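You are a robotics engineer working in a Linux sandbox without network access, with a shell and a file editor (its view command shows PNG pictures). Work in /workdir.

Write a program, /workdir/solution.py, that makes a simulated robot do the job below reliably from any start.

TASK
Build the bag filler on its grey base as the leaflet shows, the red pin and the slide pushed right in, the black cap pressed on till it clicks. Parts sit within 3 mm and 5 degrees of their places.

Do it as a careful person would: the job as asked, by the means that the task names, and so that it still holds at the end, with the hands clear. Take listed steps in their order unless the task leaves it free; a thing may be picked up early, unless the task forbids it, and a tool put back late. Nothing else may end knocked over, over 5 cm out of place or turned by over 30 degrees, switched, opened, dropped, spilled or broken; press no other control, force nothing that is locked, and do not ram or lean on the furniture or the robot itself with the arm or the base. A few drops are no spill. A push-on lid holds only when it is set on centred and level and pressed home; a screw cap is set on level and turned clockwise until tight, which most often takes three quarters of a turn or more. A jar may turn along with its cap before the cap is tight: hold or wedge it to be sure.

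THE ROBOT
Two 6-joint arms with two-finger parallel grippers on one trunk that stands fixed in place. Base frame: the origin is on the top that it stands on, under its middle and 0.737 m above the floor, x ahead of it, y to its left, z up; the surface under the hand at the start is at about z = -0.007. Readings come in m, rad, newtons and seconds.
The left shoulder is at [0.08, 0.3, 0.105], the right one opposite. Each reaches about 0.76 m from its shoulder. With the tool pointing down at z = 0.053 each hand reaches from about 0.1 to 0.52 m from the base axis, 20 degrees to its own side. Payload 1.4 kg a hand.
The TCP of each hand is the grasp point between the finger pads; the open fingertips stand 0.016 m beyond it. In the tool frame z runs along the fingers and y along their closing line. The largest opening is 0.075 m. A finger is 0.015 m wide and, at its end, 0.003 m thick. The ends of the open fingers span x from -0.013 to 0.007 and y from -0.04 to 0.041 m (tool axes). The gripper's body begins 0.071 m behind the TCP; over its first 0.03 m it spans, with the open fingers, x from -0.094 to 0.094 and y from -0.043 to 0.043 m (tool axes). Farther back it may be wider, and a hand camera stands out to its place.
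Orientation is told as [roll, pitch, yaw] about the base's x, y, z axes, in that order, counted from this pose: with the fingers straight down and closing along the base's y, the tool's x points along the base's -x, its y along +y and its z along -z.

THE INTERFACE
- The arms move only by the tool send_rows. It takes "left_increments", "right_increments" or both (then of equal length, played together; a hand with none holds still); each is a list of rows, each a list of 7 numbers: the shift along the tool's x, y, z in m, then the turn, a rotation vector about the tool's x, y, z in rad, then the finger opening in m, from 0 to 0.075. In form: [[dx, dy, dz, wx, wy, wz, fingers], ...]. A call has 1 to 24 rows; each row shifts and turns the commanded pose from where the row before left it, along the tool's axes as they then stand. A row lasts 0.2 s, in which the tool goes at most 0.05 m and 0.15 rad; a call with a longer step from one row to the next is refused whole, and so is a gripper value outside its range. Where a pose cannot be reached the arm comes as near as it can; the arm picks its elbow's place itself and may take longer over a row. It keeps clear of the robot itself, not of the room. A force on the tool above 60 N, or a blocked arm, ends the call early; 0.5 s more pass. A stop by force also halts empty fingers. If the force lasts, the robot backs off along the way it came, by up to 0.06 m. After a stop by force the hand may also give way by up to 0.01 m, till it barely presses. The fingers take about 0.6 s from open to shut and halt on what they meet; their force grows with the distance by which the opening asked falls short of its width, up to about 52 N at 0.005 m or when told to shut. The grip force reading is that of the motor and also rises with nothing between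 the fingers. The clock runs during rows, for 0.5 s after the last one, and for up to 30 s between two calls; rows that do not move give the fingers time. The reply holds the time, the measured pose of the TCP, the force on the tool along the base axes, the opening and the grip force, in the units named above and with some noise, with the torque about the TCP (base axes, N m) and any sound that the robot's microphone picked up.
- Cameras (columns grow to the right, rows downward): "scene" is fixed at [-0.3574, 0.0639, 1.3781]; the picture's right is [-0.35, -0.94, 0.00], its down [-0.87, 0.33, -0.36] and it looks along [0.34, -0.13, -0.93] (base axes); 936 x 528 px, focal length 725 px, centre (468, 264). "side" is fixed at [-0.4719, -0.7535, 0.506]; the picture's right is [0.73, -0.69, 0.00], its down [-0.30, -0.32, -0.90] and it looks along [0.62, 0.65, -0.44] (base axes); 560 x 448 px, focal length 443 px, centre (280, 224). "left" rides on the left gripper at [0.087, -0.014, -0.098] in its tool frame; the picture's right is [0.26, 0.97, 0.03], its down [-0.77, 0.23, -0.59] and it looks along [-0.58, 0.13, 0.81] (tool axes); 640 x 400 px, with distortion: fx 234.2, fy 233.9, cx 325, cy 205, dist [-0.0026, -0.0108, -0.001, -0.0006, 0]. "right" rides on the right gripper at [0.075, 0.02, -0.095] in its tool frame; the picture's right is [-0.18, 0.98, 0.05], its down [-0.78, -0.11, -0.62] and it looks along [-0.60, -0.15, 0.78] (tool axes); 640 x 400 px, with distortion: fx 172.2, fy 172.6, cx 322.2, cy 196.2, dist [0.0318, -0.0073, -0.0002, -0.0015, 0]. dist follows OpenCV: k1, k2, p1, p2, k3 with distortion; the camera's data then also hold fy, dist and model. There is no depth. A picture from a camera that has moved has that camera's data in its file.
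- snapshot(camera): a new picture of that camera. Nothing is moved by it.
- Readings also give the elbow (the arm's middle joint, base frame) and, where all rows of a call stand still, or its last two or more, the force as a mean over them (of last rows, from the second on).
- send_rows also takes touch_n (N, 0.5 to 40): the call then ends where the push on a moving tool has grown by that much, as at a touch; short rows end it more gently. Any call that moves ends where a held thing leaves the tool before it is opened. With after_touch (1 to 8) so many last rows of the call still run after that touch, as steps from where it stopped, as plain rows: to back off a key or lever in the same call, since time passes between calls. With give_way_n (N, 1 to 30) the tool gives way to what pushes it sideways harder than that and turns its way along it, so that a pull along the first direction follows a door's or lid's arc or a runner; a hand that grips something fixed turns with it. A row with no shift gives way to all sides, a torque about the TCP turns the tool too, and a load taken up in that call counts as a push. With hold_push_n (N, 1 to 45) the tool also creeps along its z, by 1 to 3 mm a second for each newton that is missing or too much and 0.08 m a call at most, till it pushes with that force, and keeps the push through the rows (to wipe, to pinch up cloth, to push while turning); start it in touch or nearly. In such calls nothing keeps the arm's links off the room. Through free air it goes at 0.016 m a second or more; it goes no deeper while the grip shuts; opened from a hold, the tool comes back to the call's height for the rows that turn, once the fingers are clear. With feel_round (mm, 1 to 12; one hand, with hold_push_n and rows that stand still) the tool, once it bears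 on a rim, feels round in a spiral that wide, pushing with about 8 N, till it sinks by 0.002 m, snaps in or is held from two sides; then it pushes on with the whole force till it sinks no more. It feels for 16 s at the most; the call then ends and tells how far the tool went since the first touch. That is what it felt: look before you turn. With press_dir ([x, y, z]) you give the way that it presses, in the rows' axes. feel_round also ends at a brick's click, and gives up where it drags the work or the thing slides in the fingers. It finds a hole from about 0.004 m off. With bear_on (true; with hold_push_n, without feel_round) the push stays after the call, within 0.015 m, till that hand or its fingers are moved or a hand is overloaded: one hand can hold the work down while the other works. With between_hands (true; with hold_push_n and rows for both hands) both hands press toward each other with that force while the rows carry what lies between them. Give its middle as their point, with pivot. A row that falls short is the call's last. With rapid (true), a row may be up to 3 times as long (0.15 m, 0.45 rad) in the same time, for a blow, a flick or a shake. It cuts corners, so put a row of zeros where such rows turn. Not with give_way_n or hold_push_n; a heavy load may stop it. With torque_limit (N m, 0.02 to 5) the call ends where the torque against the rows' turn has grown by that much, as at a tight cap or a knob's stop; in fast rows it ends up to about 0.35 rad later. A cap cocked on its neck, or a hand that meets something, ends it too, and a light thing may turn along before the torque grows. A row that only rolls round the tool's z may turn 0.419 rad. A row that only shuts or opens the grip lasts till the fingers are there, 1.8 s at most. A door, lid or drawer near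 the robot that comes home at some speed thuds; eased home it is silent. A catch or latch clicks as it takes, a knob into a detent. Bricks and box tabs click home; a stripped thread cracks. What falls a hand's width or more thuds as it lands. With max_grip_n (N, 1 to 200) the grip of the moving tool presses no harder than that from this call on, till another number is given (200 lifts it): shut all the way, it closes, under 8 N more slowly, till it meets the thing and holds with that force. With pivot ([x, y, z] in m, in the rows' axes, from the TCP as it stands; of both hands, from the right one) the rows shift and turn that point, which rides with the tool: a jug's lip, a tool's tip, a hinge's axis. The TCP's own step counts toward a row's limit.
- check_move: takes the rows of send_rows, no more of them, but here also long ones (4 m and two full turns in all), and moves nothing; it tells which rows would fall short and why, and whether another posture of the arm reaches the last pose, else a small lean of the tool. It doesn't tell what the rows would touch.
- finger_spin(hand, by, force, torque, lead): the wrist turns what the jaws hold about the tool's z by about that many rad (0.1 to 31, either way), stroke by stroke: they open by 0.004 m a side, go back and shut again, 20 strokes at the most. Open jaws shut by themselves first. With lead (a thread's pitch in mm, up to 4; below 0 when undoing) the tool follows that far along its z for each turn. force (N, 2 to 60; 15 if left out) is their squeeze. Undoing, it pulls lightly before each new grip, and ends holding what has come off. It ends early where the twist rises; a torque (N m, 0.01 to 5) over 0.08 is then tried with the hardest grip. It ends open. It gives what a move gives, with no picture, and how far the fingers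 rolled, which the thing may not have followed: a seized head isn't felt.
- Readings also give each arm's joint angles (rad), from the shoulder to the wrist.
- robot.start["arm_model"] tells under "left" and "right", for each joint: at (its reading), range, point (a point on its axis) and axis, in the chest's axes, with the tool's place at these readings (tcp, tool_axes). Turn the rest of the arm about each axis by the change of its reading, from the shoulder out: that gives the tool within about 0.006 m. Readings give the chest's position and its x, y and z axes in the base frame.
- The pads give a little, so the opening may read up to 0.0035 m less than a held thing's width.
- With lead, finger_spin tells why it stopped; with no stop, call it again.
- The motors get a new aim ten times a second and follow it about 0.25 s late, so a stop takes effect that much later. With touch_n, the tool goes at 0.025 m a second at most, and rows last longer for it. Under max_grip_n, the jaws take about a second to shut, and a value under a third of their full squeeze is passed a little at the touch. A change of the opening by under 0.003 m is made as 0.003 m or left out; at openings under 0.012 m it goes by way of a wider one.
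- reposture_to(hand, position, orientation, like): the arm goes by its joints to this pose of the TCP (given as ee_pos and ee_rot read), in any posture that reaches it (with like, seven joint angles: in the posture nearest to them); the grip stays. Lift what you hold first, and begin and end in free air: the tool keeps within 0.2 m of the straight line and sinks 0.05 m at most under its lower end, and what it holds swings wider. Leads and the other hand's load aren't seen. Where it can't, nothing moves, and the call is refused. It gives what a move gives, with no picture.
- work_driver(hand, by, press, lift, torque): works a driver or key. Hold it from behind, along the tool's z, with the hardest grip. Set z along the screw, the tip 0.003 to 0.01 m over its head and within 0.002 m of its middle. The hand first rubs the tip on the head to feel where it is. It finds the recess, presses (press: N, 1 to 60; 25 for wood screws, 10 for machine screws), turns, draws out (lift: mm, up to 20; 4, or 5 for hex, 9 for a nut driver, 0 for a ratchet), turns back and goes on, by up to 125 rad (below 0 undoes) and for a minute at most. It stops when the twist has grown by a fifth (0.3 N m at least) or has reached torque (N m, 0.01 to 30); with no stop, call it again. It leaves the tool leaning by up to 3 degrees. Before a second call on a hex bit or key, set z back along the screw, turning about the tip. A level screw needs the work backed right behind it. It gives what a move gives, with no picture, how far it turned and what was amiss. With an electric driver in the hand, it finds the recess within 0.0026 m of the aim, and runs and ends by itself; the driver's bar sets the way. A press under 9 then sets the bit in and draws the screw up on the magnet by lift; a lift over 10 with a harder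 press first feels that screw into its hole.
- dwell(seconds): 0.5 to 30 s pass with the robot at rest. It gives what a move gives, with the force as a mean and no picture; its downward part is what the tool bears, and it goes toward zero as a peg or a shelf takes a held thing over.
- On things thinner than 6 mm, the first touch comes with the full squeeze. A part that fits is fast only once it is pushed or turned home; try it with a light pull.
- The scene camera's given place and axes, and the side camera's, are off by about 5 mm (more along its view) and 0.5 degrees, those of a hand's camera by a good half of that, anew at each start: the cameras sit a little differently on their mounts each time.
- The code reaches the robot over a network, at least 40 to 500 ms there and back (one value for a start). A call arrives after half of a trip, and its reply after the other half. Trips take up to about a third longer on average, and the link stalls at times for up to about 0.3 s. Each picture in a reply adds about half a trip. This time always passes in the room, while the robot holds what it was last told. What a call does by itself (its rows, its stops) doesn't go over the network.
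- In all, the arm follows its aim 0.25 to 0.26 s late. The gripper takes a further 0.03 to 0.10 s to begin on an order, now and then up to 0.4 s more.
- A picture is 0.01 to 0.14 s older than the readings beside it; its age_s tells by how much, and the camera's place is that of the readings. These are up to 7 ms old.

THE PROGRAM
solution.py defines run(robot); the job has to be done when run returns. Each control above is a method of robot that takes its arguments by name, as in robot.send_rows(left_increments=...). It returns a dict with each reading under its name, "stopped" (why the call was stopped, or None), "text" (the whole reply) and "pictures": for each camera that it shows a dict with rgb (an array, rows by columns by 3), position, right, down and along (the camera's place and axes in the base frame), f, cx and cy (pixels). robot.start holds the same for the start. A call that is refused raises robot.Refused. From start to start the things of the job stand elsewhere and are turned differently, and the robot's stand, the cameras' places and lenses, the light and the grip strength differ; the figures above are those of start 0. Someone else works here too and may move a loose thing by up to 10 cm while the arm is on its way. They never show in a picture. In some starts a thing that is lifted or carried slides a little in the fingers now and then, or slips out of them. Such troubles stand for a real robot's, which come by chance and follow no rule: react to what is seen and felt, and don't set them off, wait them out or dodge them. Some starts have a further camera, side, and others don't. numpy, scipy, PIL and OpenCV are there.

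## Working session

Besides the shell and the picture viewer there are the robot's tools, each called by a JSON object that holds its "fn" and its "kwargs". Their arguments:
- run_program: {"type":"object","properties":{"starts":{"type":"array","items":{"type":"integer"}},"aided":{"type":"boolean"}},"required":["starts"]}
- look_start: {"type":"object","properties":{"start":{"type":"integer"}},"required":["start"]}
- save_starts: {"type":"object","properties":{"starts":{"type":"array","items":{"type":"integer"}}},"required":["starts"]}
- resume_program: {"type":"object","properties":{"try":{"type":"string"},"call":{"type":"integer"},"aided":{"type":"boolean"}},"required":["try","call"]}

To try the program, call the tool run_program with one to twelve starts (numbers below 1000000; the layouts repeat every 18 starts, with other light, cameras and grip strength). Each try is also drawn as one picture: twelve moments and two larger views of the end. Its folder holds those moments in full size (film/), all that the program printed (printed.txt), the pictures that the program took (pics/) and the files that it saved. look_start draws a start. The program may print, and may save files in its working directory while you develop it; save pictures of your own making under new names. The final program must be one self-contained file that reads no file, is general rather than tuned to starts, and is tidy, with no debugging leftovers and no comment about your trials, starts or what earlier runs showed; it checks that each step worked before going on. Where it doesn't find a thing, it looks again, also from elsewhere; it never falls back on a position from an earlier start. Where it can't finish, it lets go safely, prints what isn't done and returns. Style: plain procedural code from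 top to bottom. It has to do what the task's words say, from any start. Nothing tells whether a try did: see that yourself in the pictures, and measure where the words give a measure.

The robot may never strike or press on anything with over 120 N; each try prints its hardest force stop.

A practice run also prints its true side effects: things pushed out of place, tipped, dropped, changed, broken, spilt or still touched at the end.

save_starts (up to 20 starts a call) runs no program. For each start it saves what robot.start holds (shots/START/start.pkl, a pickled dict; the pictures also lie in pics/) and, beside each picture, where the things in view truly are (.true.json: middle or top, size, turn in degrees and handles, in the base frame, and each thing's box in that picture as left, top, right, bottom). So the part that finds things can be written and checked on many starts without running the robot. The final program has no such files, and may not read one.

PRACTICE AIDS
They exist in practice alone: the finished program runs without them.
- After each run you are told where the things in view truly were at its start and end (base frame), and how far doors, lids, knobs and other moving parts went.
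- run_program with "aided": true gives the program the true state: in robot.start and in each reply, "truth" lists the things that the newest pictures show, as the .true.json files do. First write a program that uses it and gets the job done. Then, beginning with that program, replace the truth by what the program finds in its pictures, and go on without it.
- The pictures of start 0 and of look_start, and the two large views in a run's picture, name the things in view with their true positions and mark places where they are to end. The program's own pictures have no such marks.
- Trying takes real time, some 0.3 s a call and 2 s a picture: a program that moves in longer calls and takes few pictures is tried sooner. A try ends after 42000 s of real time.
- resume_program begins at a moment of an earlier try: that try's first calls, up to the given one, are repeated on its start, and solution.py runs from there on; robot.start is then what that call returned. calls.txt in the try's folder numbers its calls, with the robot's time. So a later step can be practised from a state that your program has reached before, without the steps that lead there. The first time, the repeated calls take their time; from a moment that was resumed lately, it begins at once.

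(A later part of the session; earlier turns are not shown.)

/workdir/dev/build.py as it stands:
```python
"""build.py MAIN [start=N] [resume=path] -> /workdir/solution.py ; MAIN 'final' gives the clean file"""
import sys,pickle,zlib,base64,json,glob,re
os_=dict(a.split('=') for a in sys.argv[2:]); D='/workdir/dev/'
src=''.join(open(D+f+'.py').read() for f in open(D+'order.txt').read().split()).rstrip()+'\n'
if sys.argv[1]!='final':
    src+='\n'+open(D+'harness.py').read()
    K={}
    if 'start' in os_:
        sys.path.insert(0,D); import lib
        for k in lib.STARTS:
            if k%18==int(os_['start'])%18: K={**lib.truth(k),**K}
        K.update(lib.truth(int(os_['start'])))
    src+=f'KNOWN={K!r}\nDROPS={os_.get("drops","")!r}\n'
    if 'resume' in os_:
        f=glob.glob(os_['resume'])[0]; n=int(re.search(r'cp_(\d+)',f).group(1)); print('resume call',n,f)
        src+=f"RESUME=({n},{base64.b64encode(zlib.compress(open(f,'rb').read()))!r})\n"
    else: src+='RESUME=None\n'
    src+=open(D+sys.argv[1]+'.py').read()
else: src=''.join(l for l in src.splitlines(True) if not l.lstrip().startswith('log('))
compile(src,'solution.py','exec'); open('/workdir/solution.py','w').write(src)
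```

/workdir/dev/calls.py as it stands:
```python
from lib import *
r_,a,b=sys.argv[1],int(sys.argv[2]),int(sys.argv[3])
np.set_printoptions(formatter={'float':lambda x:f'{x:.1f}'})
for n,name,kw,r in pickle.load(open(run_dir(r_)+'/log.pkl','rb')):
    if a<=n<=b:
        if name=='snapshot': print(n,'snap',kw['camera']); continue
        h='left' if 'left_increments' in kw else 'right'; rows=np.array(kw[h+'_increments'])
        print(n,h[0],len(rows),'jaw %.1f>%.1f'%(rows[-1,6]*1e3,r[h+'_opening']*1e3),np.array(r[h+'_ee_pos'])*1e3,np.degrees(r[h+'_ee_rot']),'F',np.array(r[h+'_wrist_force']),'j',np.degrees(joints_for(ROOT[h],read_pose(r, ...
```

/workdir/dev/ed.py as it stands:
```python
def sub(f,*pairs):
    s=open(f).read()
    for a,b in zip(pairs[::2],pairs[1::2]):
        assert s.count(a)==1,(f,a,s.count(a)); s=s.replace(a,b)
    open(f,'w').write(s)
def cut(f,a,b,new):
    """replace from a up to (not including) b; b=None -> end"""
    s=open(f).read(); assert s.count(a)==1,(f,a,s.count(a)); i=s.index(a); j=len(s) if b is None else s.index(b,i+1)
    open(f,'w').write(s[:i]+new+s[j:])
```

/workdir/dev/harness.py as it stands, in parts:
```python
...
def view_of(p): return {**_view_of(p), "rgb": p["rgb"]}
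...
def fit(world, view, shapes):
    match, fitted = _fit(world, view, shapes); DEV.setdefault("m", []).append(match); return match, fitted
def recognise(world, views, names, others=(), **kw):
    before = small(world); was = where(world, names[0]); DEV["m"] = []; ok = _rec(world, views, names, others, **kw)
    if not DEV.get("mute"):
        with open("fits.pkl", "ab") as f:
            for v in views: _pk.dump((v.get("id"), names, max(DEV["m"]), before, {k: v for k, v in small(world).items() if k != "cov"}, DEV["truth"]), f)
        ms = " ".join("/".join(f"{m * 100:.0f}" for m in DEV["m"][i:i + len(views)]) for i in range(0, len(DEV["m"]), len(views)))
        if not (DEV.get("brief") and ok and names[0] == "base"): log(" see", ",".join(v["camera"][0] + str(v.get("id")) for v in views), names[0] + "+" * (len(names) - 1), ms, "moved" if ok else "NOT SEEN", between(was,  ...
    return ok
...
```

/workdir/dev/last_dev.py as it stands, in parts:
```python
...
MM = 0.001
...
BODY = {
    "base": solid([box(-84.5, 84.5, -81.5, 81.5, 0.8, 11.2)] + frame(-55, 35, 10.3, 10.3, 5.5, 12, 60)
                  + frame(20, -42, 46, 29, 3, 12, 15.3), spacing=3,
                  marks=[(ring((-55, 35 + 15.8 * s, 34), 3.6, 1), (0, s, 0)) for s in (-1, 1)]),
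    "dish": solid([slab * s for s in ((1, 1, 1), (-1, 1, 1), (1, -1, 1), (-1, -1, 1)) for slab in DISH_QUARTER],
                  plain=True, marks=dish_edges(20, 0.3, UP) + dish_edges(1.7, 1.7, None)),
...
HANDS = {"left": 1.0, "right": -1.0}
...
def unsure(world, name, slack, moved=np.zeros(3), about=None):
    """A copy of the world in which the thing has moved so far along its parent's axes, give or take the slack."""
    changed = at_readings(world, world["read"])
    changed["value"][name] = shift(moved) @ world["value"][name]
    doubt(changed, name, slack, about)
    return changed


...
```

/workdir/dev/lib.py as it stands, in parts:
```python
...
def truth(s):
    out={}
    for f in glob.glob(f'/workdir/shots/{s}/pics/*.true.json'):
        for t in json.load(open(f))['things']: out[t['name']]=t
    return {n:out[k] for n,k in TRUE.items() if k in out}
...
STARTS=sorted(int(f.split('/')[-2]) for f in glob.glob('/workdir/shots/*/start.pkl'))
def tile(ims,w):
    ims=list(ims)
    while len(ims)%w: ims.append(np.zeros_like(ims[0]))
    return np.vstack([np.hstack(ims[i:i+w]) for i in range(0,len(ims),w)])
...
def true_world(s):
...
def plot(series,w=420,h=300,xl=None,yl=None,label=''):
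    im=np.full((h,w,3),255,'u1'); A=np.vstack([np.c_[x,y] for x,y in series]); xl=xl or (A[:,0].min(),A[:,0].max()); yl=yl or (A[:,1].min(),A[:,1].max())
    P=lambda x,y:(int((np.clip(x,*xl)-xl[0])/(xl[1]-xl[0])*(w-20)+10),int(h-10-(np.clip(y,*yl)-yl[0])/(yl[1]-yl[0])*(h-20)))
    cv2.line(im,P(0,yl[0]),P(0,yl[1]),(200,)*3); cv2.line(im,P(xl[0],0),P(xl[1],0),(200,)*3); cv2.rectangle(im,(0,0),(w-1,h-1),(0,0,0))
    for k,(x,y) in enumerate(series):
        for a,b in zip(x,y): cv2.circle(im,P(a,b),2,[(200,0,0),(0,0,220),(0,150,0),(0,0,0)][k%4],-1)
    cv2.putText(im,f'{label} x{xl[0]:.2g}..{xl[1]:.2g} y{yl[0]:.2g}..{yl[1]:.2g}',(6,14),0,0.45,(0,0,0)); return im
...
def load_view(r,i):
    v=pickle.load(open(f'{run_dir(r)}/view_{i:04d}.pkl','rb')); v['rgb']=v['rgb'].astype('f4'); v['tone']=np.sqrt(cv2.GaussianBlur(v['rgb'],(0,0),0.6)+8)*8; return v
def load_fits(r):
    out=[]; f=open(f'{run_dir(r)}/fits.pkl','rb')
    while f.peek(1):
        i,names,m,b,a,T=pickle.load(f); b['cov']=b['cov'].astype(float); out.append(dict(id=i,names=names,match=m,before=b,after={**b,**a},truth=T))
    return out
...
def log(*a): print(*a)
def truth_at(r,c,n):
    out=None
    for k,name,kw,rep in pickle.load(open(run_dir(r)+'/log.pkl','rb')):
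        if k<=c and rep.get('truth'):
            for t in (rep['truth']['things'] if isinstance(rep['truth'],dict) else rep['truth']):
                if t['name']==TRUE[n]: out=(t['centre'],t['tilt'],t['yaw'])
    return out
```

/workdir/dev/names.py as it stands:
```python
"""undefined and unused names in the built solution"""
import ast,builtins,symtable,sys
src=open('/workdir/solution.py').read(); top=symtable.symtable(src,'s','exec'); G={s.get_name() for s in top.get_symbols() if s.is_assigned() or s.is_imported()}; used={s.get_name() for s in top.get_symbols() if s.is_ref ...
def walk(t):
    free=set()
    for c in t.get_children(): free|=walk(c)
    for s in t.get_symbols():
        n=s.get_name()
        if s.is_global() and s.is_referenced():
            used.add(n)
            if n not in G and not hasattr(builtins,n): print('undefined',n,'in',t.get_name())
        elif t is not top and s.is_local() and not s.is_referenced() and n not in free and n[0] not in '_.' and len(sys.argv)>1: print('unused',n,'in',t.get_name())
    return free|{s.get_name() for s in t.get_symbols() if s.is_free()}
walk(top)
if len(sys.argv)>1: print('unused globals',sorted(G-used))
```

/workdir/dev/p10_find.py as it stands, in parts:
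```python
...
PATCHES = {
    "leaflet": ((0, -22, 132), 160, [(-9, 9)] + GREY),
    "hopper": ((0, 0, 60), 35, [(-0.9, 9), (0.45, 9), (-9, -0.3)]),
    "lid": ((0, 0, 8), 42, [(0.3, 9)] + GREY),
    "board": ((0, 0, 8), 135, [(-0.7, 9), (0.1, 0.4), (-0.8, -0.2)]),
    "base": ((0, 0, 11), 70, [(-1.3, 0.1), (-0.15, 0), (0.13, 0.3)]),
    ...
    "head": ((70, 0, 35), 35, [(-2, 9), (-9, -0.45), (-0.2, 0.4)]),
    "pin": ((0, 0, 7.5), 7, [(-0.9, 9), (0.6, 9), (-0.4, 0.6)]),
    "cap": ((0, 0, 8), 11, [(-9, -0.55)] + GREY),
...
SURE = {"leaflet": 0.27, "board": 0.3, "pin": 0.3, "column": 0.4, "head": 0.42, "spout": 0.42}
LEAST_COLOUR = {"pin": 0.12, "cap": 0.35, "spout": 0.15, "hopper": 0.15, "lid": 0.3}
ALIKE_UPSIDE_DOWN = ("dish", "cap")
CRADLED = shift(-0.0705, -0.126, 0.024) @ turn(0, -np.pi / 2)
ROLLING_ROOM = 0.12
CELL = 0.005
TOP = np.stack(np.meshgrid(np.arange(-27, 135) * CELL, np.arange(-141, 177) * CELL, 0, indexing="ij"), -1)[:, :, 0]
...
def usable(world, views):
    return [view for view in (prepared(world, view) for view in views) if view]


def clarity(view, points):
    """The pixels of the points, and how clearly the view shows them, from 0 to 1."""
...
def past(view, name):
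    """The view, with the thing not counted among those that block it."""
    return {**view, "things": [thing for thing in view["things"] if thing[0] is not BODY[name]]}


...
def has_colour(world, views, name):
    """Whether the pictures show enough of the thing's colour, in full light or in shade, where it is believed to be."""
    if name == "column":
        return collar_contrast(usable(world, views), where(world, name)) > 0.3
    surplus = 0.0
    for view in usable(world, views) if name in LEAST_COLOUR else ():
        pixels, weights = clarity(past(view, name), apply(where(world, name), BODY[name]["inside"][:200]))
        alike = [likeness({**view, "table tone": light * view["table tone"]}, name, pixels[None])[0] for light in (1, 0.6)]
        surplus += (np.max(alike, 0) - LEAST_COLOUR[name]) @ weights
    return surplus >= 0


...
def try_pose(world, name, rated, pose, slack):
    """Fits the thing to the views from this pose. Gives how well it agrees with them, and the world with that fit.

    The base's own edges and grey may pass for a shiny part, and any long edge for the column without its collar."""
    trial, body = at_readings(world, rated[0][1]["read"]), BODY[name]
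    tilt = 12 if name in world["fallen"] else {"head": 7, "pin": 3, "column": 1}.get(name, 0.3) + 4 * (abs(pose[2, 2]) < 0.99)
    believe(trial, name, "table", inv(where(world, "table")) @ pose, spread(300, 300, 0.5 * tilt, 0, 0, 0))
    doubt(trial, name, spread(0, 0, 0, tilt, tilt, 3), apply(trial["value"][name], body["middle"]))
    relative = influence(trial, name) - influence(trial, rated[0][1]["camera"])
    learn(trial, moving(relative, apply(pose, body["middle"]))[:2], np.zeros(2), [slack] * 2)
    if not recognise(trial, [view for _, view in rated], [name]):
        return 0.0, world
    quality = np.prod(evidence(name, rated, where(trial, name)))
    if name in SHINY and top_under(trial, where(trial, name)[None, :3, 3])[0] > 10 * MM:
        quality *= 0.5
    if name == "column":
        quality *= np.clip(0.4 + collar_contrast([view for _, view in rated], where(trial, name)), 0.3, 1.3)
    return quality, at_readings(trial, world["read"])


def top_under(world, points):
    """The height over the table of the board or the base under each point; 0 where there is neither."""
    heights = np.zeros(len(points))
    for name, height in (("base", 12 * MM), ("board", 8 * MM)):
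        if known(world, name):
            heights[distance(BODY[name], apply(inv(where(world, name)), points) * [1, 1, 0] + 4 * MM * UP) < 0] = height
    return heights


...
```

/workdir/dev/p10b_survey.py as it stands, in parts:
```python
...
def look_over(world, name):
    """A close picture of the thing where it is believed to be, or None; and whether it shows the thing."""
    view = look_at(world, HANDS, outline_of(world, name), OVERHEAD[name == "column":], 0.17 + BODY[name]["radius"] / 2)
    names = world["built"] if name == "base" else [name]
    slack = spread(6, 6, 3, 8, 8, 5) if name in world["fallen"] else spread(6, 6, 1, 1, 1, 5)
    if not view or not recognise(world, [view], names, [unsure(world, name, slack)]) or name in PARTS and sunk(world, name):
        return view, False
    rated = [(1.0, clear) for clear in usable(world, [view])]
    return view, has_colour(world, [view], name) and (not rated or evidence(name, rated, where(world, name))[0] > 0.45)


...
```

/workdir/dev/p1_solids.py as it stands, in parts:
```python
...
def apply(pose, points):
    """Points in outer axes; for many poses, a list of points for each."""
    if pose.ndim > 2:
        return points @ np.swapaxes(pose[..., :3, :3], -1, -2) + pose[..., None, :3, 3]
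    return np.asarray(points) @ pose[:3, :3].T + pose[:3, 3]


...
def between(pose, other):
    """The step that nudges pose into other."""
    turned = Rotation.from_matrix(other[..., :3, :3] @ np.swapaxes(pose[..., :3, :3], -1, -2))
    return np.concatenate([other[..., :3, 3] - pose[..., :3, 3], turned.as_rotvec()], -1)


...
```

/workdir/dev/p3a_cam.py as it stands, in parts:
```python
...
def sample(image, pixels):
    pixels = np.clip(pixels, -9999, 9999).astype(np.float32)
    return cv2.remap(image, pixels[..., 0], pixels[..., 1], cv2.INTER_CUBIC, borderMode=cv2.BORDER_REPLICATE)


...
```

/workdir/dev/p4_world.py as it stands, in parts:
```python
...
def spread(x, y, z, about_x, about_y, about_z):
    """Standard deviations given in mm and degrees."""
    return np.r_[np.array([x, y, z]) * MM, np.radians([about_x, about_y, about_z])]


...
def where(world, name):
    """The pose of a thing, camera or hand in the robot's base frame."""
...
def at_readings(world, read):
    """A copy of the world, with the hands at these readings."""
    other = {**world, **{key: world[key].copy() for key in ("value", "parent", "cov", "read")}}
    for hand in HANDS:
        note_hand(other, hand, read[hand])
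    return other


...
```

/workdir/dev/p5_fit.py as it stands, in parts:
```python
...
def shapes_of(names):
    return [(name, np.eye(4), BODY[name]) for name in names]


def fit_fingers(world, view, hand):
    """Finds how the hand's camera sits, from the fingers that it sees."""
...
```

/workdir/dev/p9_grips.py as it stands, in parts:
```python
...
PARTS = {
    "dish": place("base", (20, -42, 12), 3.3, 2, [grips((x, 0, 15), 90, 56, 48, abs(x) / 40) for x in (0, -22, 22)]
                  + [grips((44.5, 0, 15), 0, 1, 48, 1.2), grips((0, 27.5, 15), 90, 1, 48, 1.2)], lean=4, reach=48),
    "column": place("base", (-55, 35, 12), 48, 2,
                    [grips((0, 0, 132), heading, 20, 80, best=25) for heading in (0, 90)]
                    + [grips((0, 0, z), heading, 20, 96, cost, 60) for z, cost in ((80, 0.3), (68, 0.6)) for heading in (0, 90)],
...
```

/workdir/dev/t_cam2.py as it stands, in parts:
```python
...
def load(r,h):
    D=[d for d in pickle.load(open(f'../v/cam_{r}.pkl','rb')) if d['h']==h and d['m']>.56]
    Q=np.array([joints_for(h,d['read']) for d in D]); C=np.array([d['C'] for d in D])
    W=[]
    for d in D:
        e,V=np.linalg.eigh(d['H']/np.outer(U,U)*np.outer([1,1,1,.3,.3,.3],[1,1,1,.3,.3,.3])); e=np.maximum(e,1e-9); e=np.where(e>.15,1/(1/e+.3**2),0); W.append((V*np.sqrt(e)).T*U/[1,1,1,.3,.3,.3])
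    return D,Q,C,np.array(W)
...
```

```bash
cd /workdir/dev; export OMP_NUM_THREADS=1 OPENBLAS_NUM_THREADS=1; cat > t_colours.py <<'E'
"""collects the colours of all things, against the table's, from runs and shots"""
from lib import *
def logs_of(w,view,n):
    out=[]
    patch,radius,_=PATCHES[n]; I=BODY[n]['inside']
    for P in (I[np.linalg.norm(I/MM-patch,axis=1)<1.2*radius][:60],I[:200]):
        px,wt=clarity(past(view,n),apply(where(w,n),P)); out.append((2*np.log(np.maximum(sample(view['tone'],px[None])[0],1)/view['table tone']))[wt>0])
    return out
def run_one(r):
    out=[]; count={}
    try: F=load_fits(r)
    except Exception: return out
    for f in F:
        n=f['names'][0]; k=(n,f['after']['parent'][n])
        if len(f['names'])>1 or f['match']<.6 or k[1] in HANDS or n not in f['truth'] or count.get(k,0)>=2 or not f['id']: continue
        try:
            v=load_view(r,f['id']); w=at_readings({**f['after'],'fallen':{}},v['read'])
            if np.linalg.norm(apply(where(w,n),BODY[n]['middle'])-f['truth'][n]['centre'])>.012: continue
            for view in usable(w,[v]): count[k]=count.get(k,0)+1; out.append((int(r.split('start')[1]),n,v['camera'][0],*logs_of(w,view,n)))
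        except Exception as e: return out
    return out
def shot_one(s):
    out=[]
    try: w=true_world(s)
    except Exception: return out
    T=truth(s); names=[n for n in T]
    for c in ('scene','left','right'):
        v={**view_of(w['robot'].start['pictures'][c]),'camera':c+' camera','read':dict(w['read'])}
        if c!='scene': fit_fingers(w,v,c)
        if not recognise(w,[v],['base']+[n for n in names if n!='base']): continue
        for view in usable(w,[v]):
            for n in names:
                m,f=fit(w,v,shapes_of([n]))
                if m>.55: out.append((s,n,c[0].upper(),*logs_of(f,{**view,'eye':where(f,v['camera'])},n)))
    return out
if __name__=='__main__':
    from multiprocessing import Pool
    cv2.setNumThreads(1); R={}
    for d in sorted(glob.glob('/workdir/runs/*/fits.pkl'),key=os.path.getsize): R[d.split('start')[1]]=d.split('/')[-2]
    with Pool(2) as p: A=sum(p.map(run_one,list(R.values()),1)+p.map(shot_one,STARTS,1),[])
    pickle.dump(A,open('colours.pkl','wb')); print(len(R),len(STARTS),len(A))
E
time python3 t_colours.py; cat > t.py <<'E'
from lib import *
A=pickle.load(open('colours.pkl','rb'))
col=lambda L:np.c_[L.max(1),L[:,0]-L[:,1],L[:,2]-L[:,1]]
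def like(n,L):
    c=col(L); lo,hi=np.array(PATCHES[n][2]).T; return np.exp(-(((c-np.clip(c,lo,hi))/[.17,.09,.09])**2).sum(-1))
ims=[]
for n in PATCHES:
    B=[a for a in A if a[1]==n and len(a[3])>20]; C=np.array([np.median(col(a[3]),0) for a in B])
    S=sorted((round(float(like(n,a[3]).mean()),2),f'{a[0]}{a[2]}') for a in B); H=sorted((round(float(np.maximum(like(n,a[4]),like(n,a[4]-2*np.log(.6))).mean()),2),f'{a[0]}{a[2]}') for a in B)
    print(n,len({a[0] for a in B}),'bright',np.quantile(C[:,0],[0,.05,.95,1]),'patch',' '.join(f'{a}:{b}' for a,b in S[:7]),'| gate',' '.join(f'{a}:{b}' for a,b in H[:5]) if n in LEAST_COLOUR else '')
    (_,(a,b),(c,d))=PATCHES[n][2]; xl=(C[:,1].min()-.2,C[:,1].max()+.2); yl=(C[:,2].min()-.2,C[:,2].max()+.2); a,b=np.clip([a,b],*xl); c,d=np.clip([c,d],*yl); t=np.linspace(0,1,25)
    ims.append(plot([(C[:,1],C[:,2]),(np.r_[a+(b-a)*t,a+(b-a)*t,a+0*t,b+0*t],np.r_[c+0*t,d+0*t,c+(d-c)*t,c+(d-c)*t])],320,240,xl,yl,n))
cv2.imwrite('/workdir/v/a.png',tile(ims[1:],4))
E
python3 t.py
```

```text
53 64 3303
leaflet 25 bright [-0.22  0.04  0.52  0.61] patch 0.91:1017L 0.91:9L 0.93:8R 0.94:29R 0.94:9S 0.95:116S 0.95:207L | gate 
hopper 93 bright [-0.54 -0.38  0.48  0.66] patch 0.43:24r 0.44:15l 0.44:37l 0.5:24r 0.57:24l 0.58:221r 0.58:24R | gate 0.44:37l 0.51:24r 0.57:24l 0.57:24r 0.58:15l
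lid 93 bright [-0.59 -0.25  0.77  1.09] patch 0.0:1r 0.0:215r 0.0:217r 0.0:218r 0.0:219r 0.0:49r 0.0:50r | gate 0.63:118R 0.72:12r 0.73:13R 0.74:110R 0.74:219r
board 42 bright [-0.07  0.06  0.62  0.74] patch 0.81:110L 0.82:14S 0.84:1020L 0.86:1008L 0.87:1010L 0.87:102L 0.87:116L | gate 
base 92 bright [-0.98 -0.76  0.03  0.16] patch 0.35:106L 0.38:1006L 0.4:103L 0.41:110L 0.41:19S 0.42:102L 0.43:1009S | gate 
spout 93 bright [-1.14 -0.62  0.37  0.55] patch 0.19:213r 0.38:1020S 0.41:110S 0.43:215l 0.46:0S 0.47:1008S 0.47:36S | gate 0.33:1020S 0.33:110S 0.4:215l 0.42:2S 0.44:0S
slide 91 bright [-0.68 -0.31  0.79  0.95] patch 0.0:15l 0.0:213l 0.0:4r 0.0:51l 0.03:216r 0.04:220r 0.04:3r | gate 
head 83 bright [-1.03 -0.8   0.09  0.3 ] patch 0.05:1010S 0.52:20l 0.59:20l 0.67:1005L 0.7:1016L 0.71:1008L 0.72:0L | gate 
pin 87 bright [-1.24 -0.73  0.55  0.96] patch 0.0:1018S 0.0:118S 0.0:219l 0.02:219l 0.07:217l 0.08:219l 0.13:60l | gate 0.0:1018S 0.0:118S 0.03:219l 0.08:219l 0.09:217l
cap 88 bright [-1.6  -1.27 -0.33  0.13] patch 0.2:1004L 0.2:7l 0.22:104L 0.22:16l 0.22:52l 0.23:100L 0.24:1000L | gate 0.22:7l 0.25:1000L 0.26:100L 0.3:10L 0.3:16l
dish 92 bright [-1.03 -0.81  0.71  0.9 ] patch 0.18:9l 0.26:11l 0.31:223l 0.35:16r 0.35:217l 0.36:219l 0.39:217r | gate 
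cover 93 bright [-0.64 -0.47  0.42  0.72] patch 0.5:221l 0.77:220r 0.85:219l 0.85:9l 0.87:44r 0.89:12r 0.9:207l | gate 
column 87 bright [-1.14 -0.72 -0.05  0.73] patch 0.02:47S 0.03:11S 0.13:1010S 0.14:13S 0.15:18S 0.15:24L 0.16:36S | gate 
real	1m59.175s
user	3m29.790s
sys	0m5.247s
```

View /workdir/v/a.png

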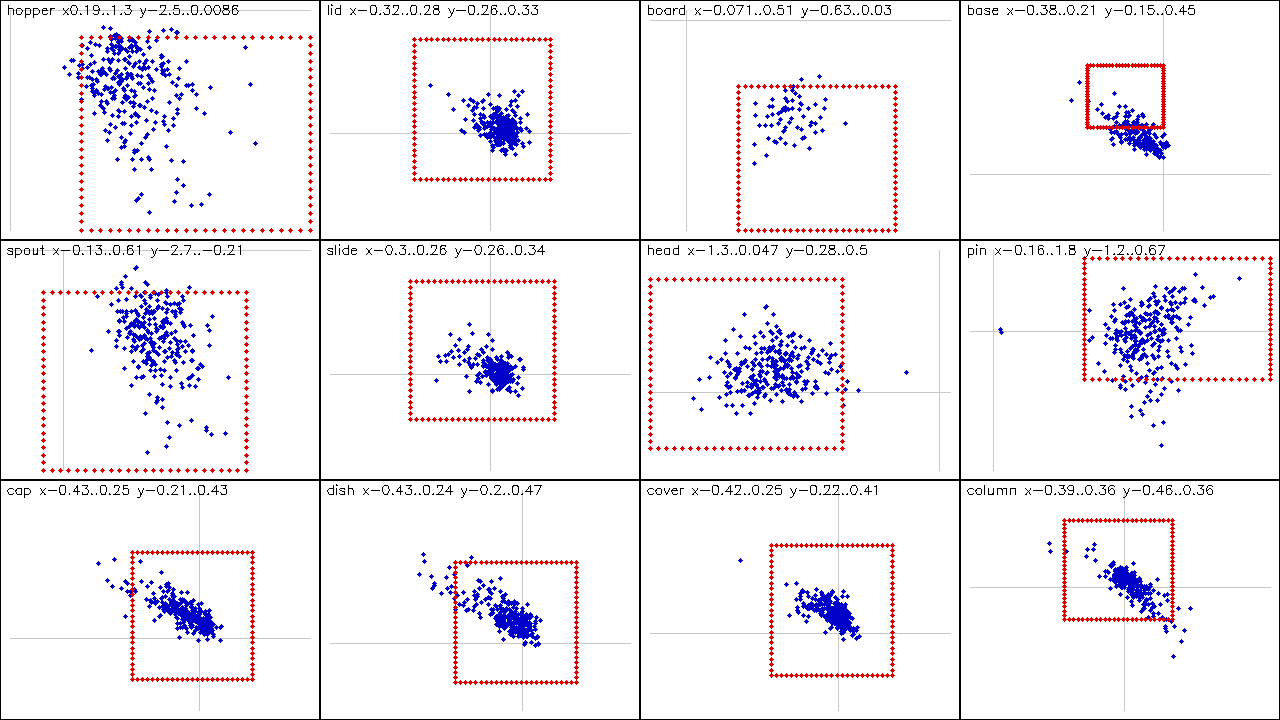

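```bash
cd /workdir/dev; export OMP_NUM_THREADS=1 OPENBLAS_NUM_THREADS=1; python3 - <<'E'
from ed import *
sub('p10_find.py','[(-0.9, 9), (0.6, 9), (-0.4, 0.6)]','[(-1.2, 9), (0.6, 9), (-1.3, 0.7)]',
 'surplus += (np.max(alike, 0) - LEAST_COLOUR[name]) @ weights','surplus += (np.max(alike, 0) ** 0.25 - LEAST_COLOUR[name]) @ weights',
 '{"pin": 0.12, "cap": 0.35, "spout": 0.15, "hopper": 0.15, "lid": 0.3}','{"pin": 0.12, "cap": 0.2, "spout": 0.15, "hopper": 0.15, "lid": 0.3}')
E
cat > t.py <<'E'
from lib import *
A=pickle.load(open('colours.pkl','rb'))
col=lambda L:np.c_[L.max(1),L[:,0]-L[:,1],L[:,2]-L[:,1]]
def like(n,L):
    c=col(L); lo,hi=np.array(PATCHES[n][2]).T; return np.exp(-(((c-np.clip(c,lo,hi))/[.17,.09,.09])**2).sum(-1))
for n in LEAST_COLOUR:
    B=[a for a in A if a[1]==n and len(a[3])>20]
    H=sorted((round(float((np.maximum(like(n,a[4]),like(n,a[4]-2*np.log(.6)))**.25).mean()),2),f'{a[0]}{a[2]}') for a in B); print(n,' '.join(f'{a}:{b}' for a,b in H[:7]))
res={}
for r,i,n,real,m,w in pickle.load(open('phantom.pkl','rb')):
    if n in LEAST_COLOUR or n=='column': res.setdefault((n,real),[]).append(has_colour({**w,'cov':w['cov'].astype(float),'fallen':{}},[load_view(r,i)],n))
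print({k:(int(sum(v)),len(v)) for k,v in res.items()})
E
python3 t.py
```

```text
pin 0.0:1018S 0.0:118S 0.6:217r 0.66:209l 0.69:11r 0.7:219l 0.71:209r
cap 0.3:1000L 0.31:100L 0.36:118L 0.39:10L 0.46:1004L 0.49:104L 0.53:16l
spout 0.37:110S 0.39:1020S 0.47:2S 0.5:0S 0.51:1008S 0.51:12S 0.54:7S
hopper 0.66:37l 0.72:24r 0.73:118S 0.73:15l 0.74:24l 0.74:24r 0.75:24R
lid 0.65:118R 0.74:12r 0.74:13R 0.75:110R 0.75:219r 0.75:2r 0.75:39r
{('column', False): (24, 33), ('column', True): (32, 32), ('pin', False): (0, 32), ('pin', True): (26, 26), ('cap', False): (20, 29), ('cap', True): (30, 30), ('spout', False): (5, 30), ('spout', True): (30, 30), ('hopper', False): (0, 30), ('hopper', True): (30, 30), ('lid', False): (8, 30), ('lid', True): (30, 30)}
```

```bash
cd /workdir/dev; export OMP_NUM_THREADS=1 OPENBLAS_NUM_THREADS=1; grep -n -A3 '"board"' p2_parts.py; cat > t.py <<'E'
from lib import *
def one(r):
    out=[]
    for f in load_fits(r):
        if f['names']!=['pin'] or f['before']['parent']['pin']!='table' or 'pin' not in f['truth']: continue
        if out and not (r.endswith('219') and f['id'] in (179,182,185,213,216)): continue
        v=load_view(r,f['id']); w=at_readings({**f['before'],'fallen':{}},v['read']); e=lambda w:np.round((apply(where(w,'pin'),BODY['pin']['middle'])-f['truth']['pin']['centre'])*1e3,1)
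        rel=lambda w:np.round(between(where(w,'board')@CRADLED,where(w,'pin'))[:3]*1e3,1); b=where(w,'board')
        ms=[fit(x,v,shapes_of(['board']))[0] for x in (w,unsure(w,'board',spread(8,8,0,0,0,2)))]
        recognise(w,[v],['board'],[unsure(w,'board',spread(8,8,0,0,0,2))]); recognise(w,[v],['pin'],[unsure(w,'pin',spread(6,6,1,1,1,5))])
        out.append(f"{r[-3:]} {f['id']} m {np.array(ms)} board moved {np.round(between(b,where(w,'board'))[:2]*1e3)} err {e(f['after'])} -> {e(w)} rel {rel(f['after'])} -> {rel(w)}")
    return out
if __name__=='__main__':
    from multiprocessing import Pool
    R=[d.split('/')[-1] for g in ('036*','039*','041*21[789]','041*22*') for d in sorted(glob.glob('/workdir/runs/'+g)) if glob.glob(d+'/cp_*dish.pkl')]
    with Pool(2) as p: print('\n'.join(sum(p.map(one,R),[])))
E
python3 t.py
```

```text
65:    "board": solid([box(-110, 110, -140, 140, 0, 8), box(-54, 56, -21, 39, 8, 30), box(-82, -60, -108, -78, 8, 22)]
66-                   + frame(-71, 103, 10.8, 10.8, 7.2, 8, 30), spacing=6),
67-    "leaflet": solid([np.array([(x, y, z) for x in (-210, 210) for y, z in ((-96, 0), (52, 263), (96, 0))], float)],
68-                     marks=[(line(a, b, 5), (0, -9, 4)) for a, b in zip(SHEET, SHEET[1:] + SHEET[:1])], plain=True, spacing=10),
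t48 113 m [0.81 0.81] board moved [-0. -0.] err [ 0.8  1.5 -0.6] -> [ 1.9  1.3 -0.4] rel [-0.9  0.4 -0.3] -> [ 0.4  0.1 -0.4]
t49 127 m [0.61 0.61] board moved [-0.  0.] err [-0.1  1.8 -1.7] -> [ 1.1  1.9 -3.6] rel [-2.1  1.  -0.1] -> [-0.6  1.1 -0.7]
t50 120 m [0.78 0.79] board moved [-0. -0.] err [-0.7  2.  -0.2] -> [ 0.2  1.7 -0.5] rel [-0.6  0.9 -0.2] -> [ 0.5  0.6 -0.5]
t51 117 m [0.61 0.62] board moved [-0.  0.] err [-0.9  1.6  0.3] -> [-0.1  1.1 -0.2] rel [-1.8 -0.6  0.1] -> [-0.6 -2.5 -0.5]
t52 193 m [0.68 0.71] board moved [-0. -0.] err [-0.9  3.3 -3.6] -> [ 0.6  2.2 -2.1] rel [-2.1  0.8 -0.6] -> [-0.1  0.5 -0.6]
t53 166 m [0.73 0.73] board moved [-0.  0.] err [ 0.7  3.  -3. ] -> [ 0.9  1.3 -3.6] rel [ 1.7  1.9 -1.3] -> [ 2.2  0.2 -1.7]
t54 231 m [0.76 0.76] board moved [ 0. -0.] err [2.7 3.2 0.5] -> [2.4 4.4 0.4] rel [ 0.6 -0.9  0.5] -> [0.1 0.4 0.2]
t60 126 m [0.71 0.71] board moved [-0. -0.] err [ 0.6  2.5 -1.3] -> [ 0.6  2.1 -0.9] rel [ 0.3  0.6 -0. ] -> [ 0.2  0.6 -0.2]
207 126 m [0.76 0.77] board moved [-0. -0.] err [-0.1  4.5 -1.4] -> [ 0.1  2.5 -0.1] rel [-0.3  0.7 -0.2] -> [0.  0.  0.2]
209 115 m [0.78 0.78] board moved [ 0. -0.] err [ 2.1  1.9 -1.4] -> [ 1.7  2.2 -1.6] rel [0.1 0.3 0.3] -> [-0.4  0.7 -0. ]
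210 114 m [0.81 0.82] board moved [ 0. -0.] err [ 1.6  3.2 -1.7] -> [ 2.1  3.1 -2.5] rel [-0.1  0.5 -0.4] -> [ 0.2  0.3 -0.4]
211 115 m [0.7 0.7] board moved [-0.  0.] err [-1.7  0.5 -1.1] -> [ 0.6  0.2 -1.2] rel [-2.7  0.9 -0.1] -> [-0.1  0.8 -0.5]
212 164 m [0.7  0.72] board moved [ 0. -0.] err [ 0.7  0.9 -0.8] -> [ 1.   2.3 -0.5] rel [ 0.3  0.8 -0.6] -> [ 0.3  0.2 -0.6]
213 115 m [0.72 0.73] board moved [-0. -0.] err [-1.5  1.8  0.4] -> [-1.9  2.1  0.5] rel [-1.2  0.6  0. ] -> [-1.5  0.9  0.1]
214 146 m [0.68 0.68] board moved [-0.  0.] err [ 1.2 -0.  -4.3] -> [ 3.5 -0.3 -2.4] rel [-2.6  1.6 -0.7] -> [ 0.2  1.3 -0.3]
215 169 m [0.73 0.74] board moved [-0. -0.] err [ 0.8  3.5 -1.8] -> [ 1.1  3.5 -1.9] rel [ 0.1 -0.3 -0.2] -> [ 0.9 -0.3 -0.3]
216 165 m [0.71 0.71] board moved [ 0. -0.] err [0.3 0.1 1. ] -> [-0.1  0.9  1.3] rel [ 0.2 -0.8  0.5] -> [-0.2  0.8  0.4]
217 114 m [0.78 0.79] board moved [-0. -0.] err [ 1.4  2.9 -0.9] -> [ 1.6  2.6 -0.3] rel [-0.7  1.1  0.4] -> [-0.5  1.1  0.6]
218 133 m [0.66 0.68] board moved [-0.  0.] err [ 0.1  0.5 -2.9] -> [ 1.  -0.4 -3.4] rel [-0.7  1.5 -0.7] -> [ 0.5  0.7 -1.3]
219 156 m [0.73 0.73] board moved [0. 0.] err [ 5.9 -0.2 -2.1] -> [ 4.6 -0.2 -2.9] rel [ 5.2  0.6 -0.7] -> [ 3.9  0.5 -1.4]
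219 179 m [0.38 0.73] board moved [17. -6.] err [-14.6  17.1 -12.3] -> [-14.7  17.  -12.5] rel [ 12.8  20.6 -15.8] -> [-10.6  19.5 -16.1]
219 182 m [0.28 0.73] board moved [18. -8.] err [ 5.5 -1.4 -3.7] -> [ 3.2 -1.9 -3.5] rel [32.1  0.5 -4.9] -> [ 5.8  0.7 -4.4]
219 185 m [0.32 0.74] board moved [17. -5.] err [ 4.1 -0.5 -2.8] -> [ 2.1 -0.4 -3.4] rel [30.7  1.2 -3.8] -> [ 5.8  0.2 -4.3]
219 213 m [0.28 0.78] board moved [ 16. -11.] err [ 21.7 -15.7   4.8] -> [ 22.2 -15.8   5. ] rel [28.1  1.1 -3.2] -> [ 7.7  6.6 -3.1]
219 216 m [0.45 0.72] board moved [ 19. -10.] err [ 0.8  0.1 -2.7] -> [ 0.7  0.  -3.9] rel [  8.1   1.6 -11.4] -> [-15.3   6.4 -12.5]
220 118 m [0.74 0.74] board moved [-0.  0.] err [ 4.1  4.3 -3.3] -> [ 3.3  4.5 -4.2] rel [ 3.6  0.4 -1.2] -> [ 3.4 -0.1 -0.7]
221 311 m [0.66 0.67] board moved [-0. -0.] err [ 0.6  0.5 -1. ] -> [-1.2  1.1 -2. ] rel [ 2.4 -0.3  0. ] -> [ 0.8  0.2 -0.7]
223 117 m [0.7  0.71] board moved [ 0. -0.] err [-1.3  3.4 -3.3] -> [-1.8  3.5 -3.9] rel [ 2.1 -0.2 -0.3] -> [ 1.6 -0.1 -1.1]
```

```bash
cd /workdir/dev; export OMP_NUM_THREADS=1 OPENBLAS_NUM_THREADS=1; python3 - <<'E'
from ed import *
sub('p10b_survey.py','''    if not view or not recognise(world, [view], names,''','''    if view and name in PARTS and top_under(world, where(world, name)[None, :3, 3])[0] == TOPS["board"]:
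        recognise(world, [view], ["board"], [unsure(world, "board", spread(8, 8, 0, 0, 0, 2))])
    if not view or not recognise(world, [view], names,''')
sub('p10_find.py','''for name, height in (("base", 12 * MM), ("board", 8 * MM)):''','''for name, height in TOPS.items():''','''[None, :3, 3])[0] > 10 * MM:''','''[None, :3, 3])[0] == TOPS["base"]:''','''ROLLING_ROOM = 0.12
''','''TOPS = {"base": 12 * MM, "board": 8 * MM}
ROLLING_ROOM = 0.12
''')
E
awk -F'[][]' '$2>=28 && $2<=112' ../runs/041_start209/log.txt | grep -E "column|hole|checkp" | cut -c1-150; python3 calls.py 041_start209 76 82; python3 - <<'E'
from lib import *
for c in (1,40,76,79,81,83,90,110,135): print(c,truth_at('041_start209',c,'column'),truth_at('041_start209',c,'cap'))
for c in (1,76,80,85,90,110): print(c,truth_at('039_start209',c,'column'),truth_at('039_start209',c,'cap'))
E
python3 calls.py 039_start209 76 90
```

```text
[28]  find column 0.67 42s [196.5 176.3 8.2]
[30]  see r30 column 77 79 moved [0.4 -0.1 1.7 -0.8 -0.8 -0.0] err [0.2 -0.5 -0.4] yaw -19.8 tilt 91.5/92
[42] == checkpoint dish 364s
[76] == checkpoint column 434s
[79]  see l79 column 85 86 moved [0.0 0.0 0.6 0.2 0.1 0.0] err [-0.4 -0.1 -0.6] yaw -5.7 tilt 91.5/92
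[81]  see l81 column 27 NOT SEEN [0.0 0.0 0.0 0.0 0.0 0.0] err [28.6 -4.1 1.4] yaw -3.7 tilt 91.5/87
[83]  see l83 column 36 NOT SEEN [0.0 0.0 0.0 0.0 0.0 0.0] err [28.6 -4.1 1.4] yaw -3.7 tilt 91.5/87
[85]  see l85 column 32 NOT SEEN [0.0 0.0 0.0 0.0 0.0 0.0] err [28.6 -4.1 1.4] yaw -3.7 tilt 91.5/87
[87]  see l87 column 22 NOT SEEN [0.0 0.0 0.0 0.0 0.0 0.0] err [28.6 -4.1 1.4] yaw -3.7 tilt 91.5/87
[87]  hole False
[90]  see l90 column 27 62 moved [-17.4 6.6 -1.3 0.5 -0.5 -0.6] err [10.7 3.3 -0.9] yaw 2.1 tilt 92.3/87
[92]  see l92 column 60 moved [-2.8 -1.2 -0.5 -0.3 0.6 -0.1] err [7.8 2.2 -0.3] yaw 3.1 tilt 91.6/87
[94]  see l94 column 79 moved [-1.5 -1.2 -1.8 -1.0 1.0 -0.2] err [6.1 1.3 -0.1] yaw 38.4 tilt 90.2/87
[94]  hole True
[94] column right cost 2.0 spots 0 [-66.3 -0.0 52.7] [0.8 0.0 -0.6] [0.0 -1.0 0.0]
[99]  see r99 column 45 59 moved [-7.0 -4.8 0.8 -0.2 0.9 -1.4] err [-1.9 -1.8 1.9] yaw -1.4 tilt 89.3/87
[101]  see r101 column 59 60 moved [0.5 -0.1 0.2 -0.1 -0.1 -0.0] err [-1.4 -1.8 2.0] yaw 8.1 tilt 89.3/87
[105]  see r105 column 66 66 60 40 moved [-0.5 -0.2 -4.1 -1.8 2.5 0.1] err [-1.4 -1.6 3.5] yaw 5.5 tilt 86.4/87
[108]  see r108 column 62 64 61 47 moved [-0.1 -0.0 -0.1 -0.0 0.1 -0.1] err [1.8 -2.0 0.9] yaw -0.2 tilt 6.9/8
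76 snap right
77 snap scene
78 l 18 jaw 75.0>75.0 [94.3 137.9 114.6] [21.9 -1.3 -67.6] F [-0.2 0.9 -2.3] j [-92  -8  27  79  20 -26] 
79 snap left
80 l 5 jaw 75.0>75.0 [178.8 140.2 66.9] [2.3 1.7 -88.5] F [-0.9 -0.3 1.1] j [-62  -6  34  62   3  27] 
81 snap left
82 l 4 jaw 75.0>75.0 [169.5 156.2 70.5] [10.3 -9.6 -107.4] F [1.6 -0.8 1.8] j [-63 -27  47  56   1  44] 
1 ([0.125, 0.133, 0.008], 92, -149.0) ([0.069, 0.166, -0.001], 0, -155.0)
40 ([0.125, 0.133, 0.008], 92, -149.0) ([0.069, 0.166, -0.001], 0, -155.0)
76 ([0.125, 0.133, 0.008], 92, -149.0) ([0.069, 0.166, -0.001], 0, -155.0)
79 ([0.125, 0.133, 0.008], 92, -149.0) ([0.069, 0.166, -0.001], 0, -155.0)
81 ([0.096, 0.137, 0.006], 87, 29.0) ([0.069, 0.166, -0.001], 0, -155.0)
83 ([0.096, 0.137, 0.006], 87, 29.0) ([0.069, 0.166, -0.001], 0, -155.0)
90 ([0.096, 0.137, 0.006], 87, 29.0) ([0.069, 0.166, -0.001], 0, -155.0)
110 ([0.251, -0.123, 0.149], 0, -95.0) ([0.069, 0.166, -0.001], 0, -155.0)
135 ([0.252, -0.125, 0.088], 0, -94.0) ([0.069, 0.166, -0.001], 0, -155.0)
1 ([0.125, 0.133, 0.008], 92, -149.0) ([0.069, 0.166, -0.001], 0, -155.0)
76 ([0.125, 0.133, 0.008], 92, -149.0) ([0.069, 0.166, -0.001], 0, -155.0)
80 ([0.125, 0.133, 0.008], 92, -149.0) ([0.069, 0.166, -0.001], 0, -155.0)
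85 ([0.125, 0.133, 0.008], 92, -149.0) ([0.011, 0.142, -0.001], 0, -151.0)
90 ([0.125, 0.133, 0.008], 92, -148.0) ([0.011, 0.142, -0.001], 0, -151.0)
110 ([0.252, -0.125, 0.088], 0, -95.0) ([0.011, 0.142, -0.001], 0, -151.0)
76 snap scene
77 l 12 jaw 75.0>75.0 [95.7 130.6 108.3] [21.3 -13.2 -40.2] F [0.5 1.1 2.0] j [-89  -9  28  79  23 -53] 
78 snap left
79 l 12 jaw 75.0>75.0 [163.5 146.4 74.1] [11.4 2.1 -111.1] F [-0.3 -2.0 0.9] j [-74 -17  42  60  10  38] 
80 snap left
81 l 17 jaw 75.0>75.0 [357.3 303.5 539.1] [30.2 -83.8 -30.2] F [0.8 -2.0 2.6] j [  0  -8 -49  63   0   3] 
82 r 1 jaw 42.0>42.1 [327.6 -55.0 75.1] [-2.0 -10.7 83.6] F [-0.9 -0.4 -1.7] j [ 44  19   3  59   5 -39] 
83 r 12 jaw 42.0>42.1 [99.6 135.1 82.6] [7.1 -29.8 26.6] F [0.4 3.3 1.1] j [ 89  22  -1  47 -22  56] 
84 r 10 jaw 42.0>42.1 [97.5 130.7 62.1] [4.5 -28.6 27.4] F [0.1 -0.5 -1.2] j [ 89  24   0  47 -22  57] 
85 snap right
86 r 9 jaw 42.0>42.1 [105.5 139.7 44.0] [4.9 -28.8 27.7] F [-0.8 1.3 0.3] j [ 88  27   1  43 -22  55] 
87 snap right
88 r 10 jaw 42.0>42.1 [113.7 144.9 29.0] [5.2 -28.8 27.5] F [0.5 -1.3 -0.7] j [ 87  28   2  39 -21  54] 
89 r 9 jaw 42.0>42.1 [115.0 144.5 26.2] [4.9 -28.6 27.7] F [-0.3 -1.7 0.2] j [ 86  29   2  39 -21  54] 
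90 r 1 jaw 0.0>19.8 [115.3 145.5 26.7] [5.1 -28.7 27.4] F [-0.6 0.3 0.7] j [ 86  29   2  39 -21  54] 
```

```bash
cd /workdir/dev; python3 build.py m6; python3 names.py; cp p*.py bak13/
```

```text
undefined lead in state
```

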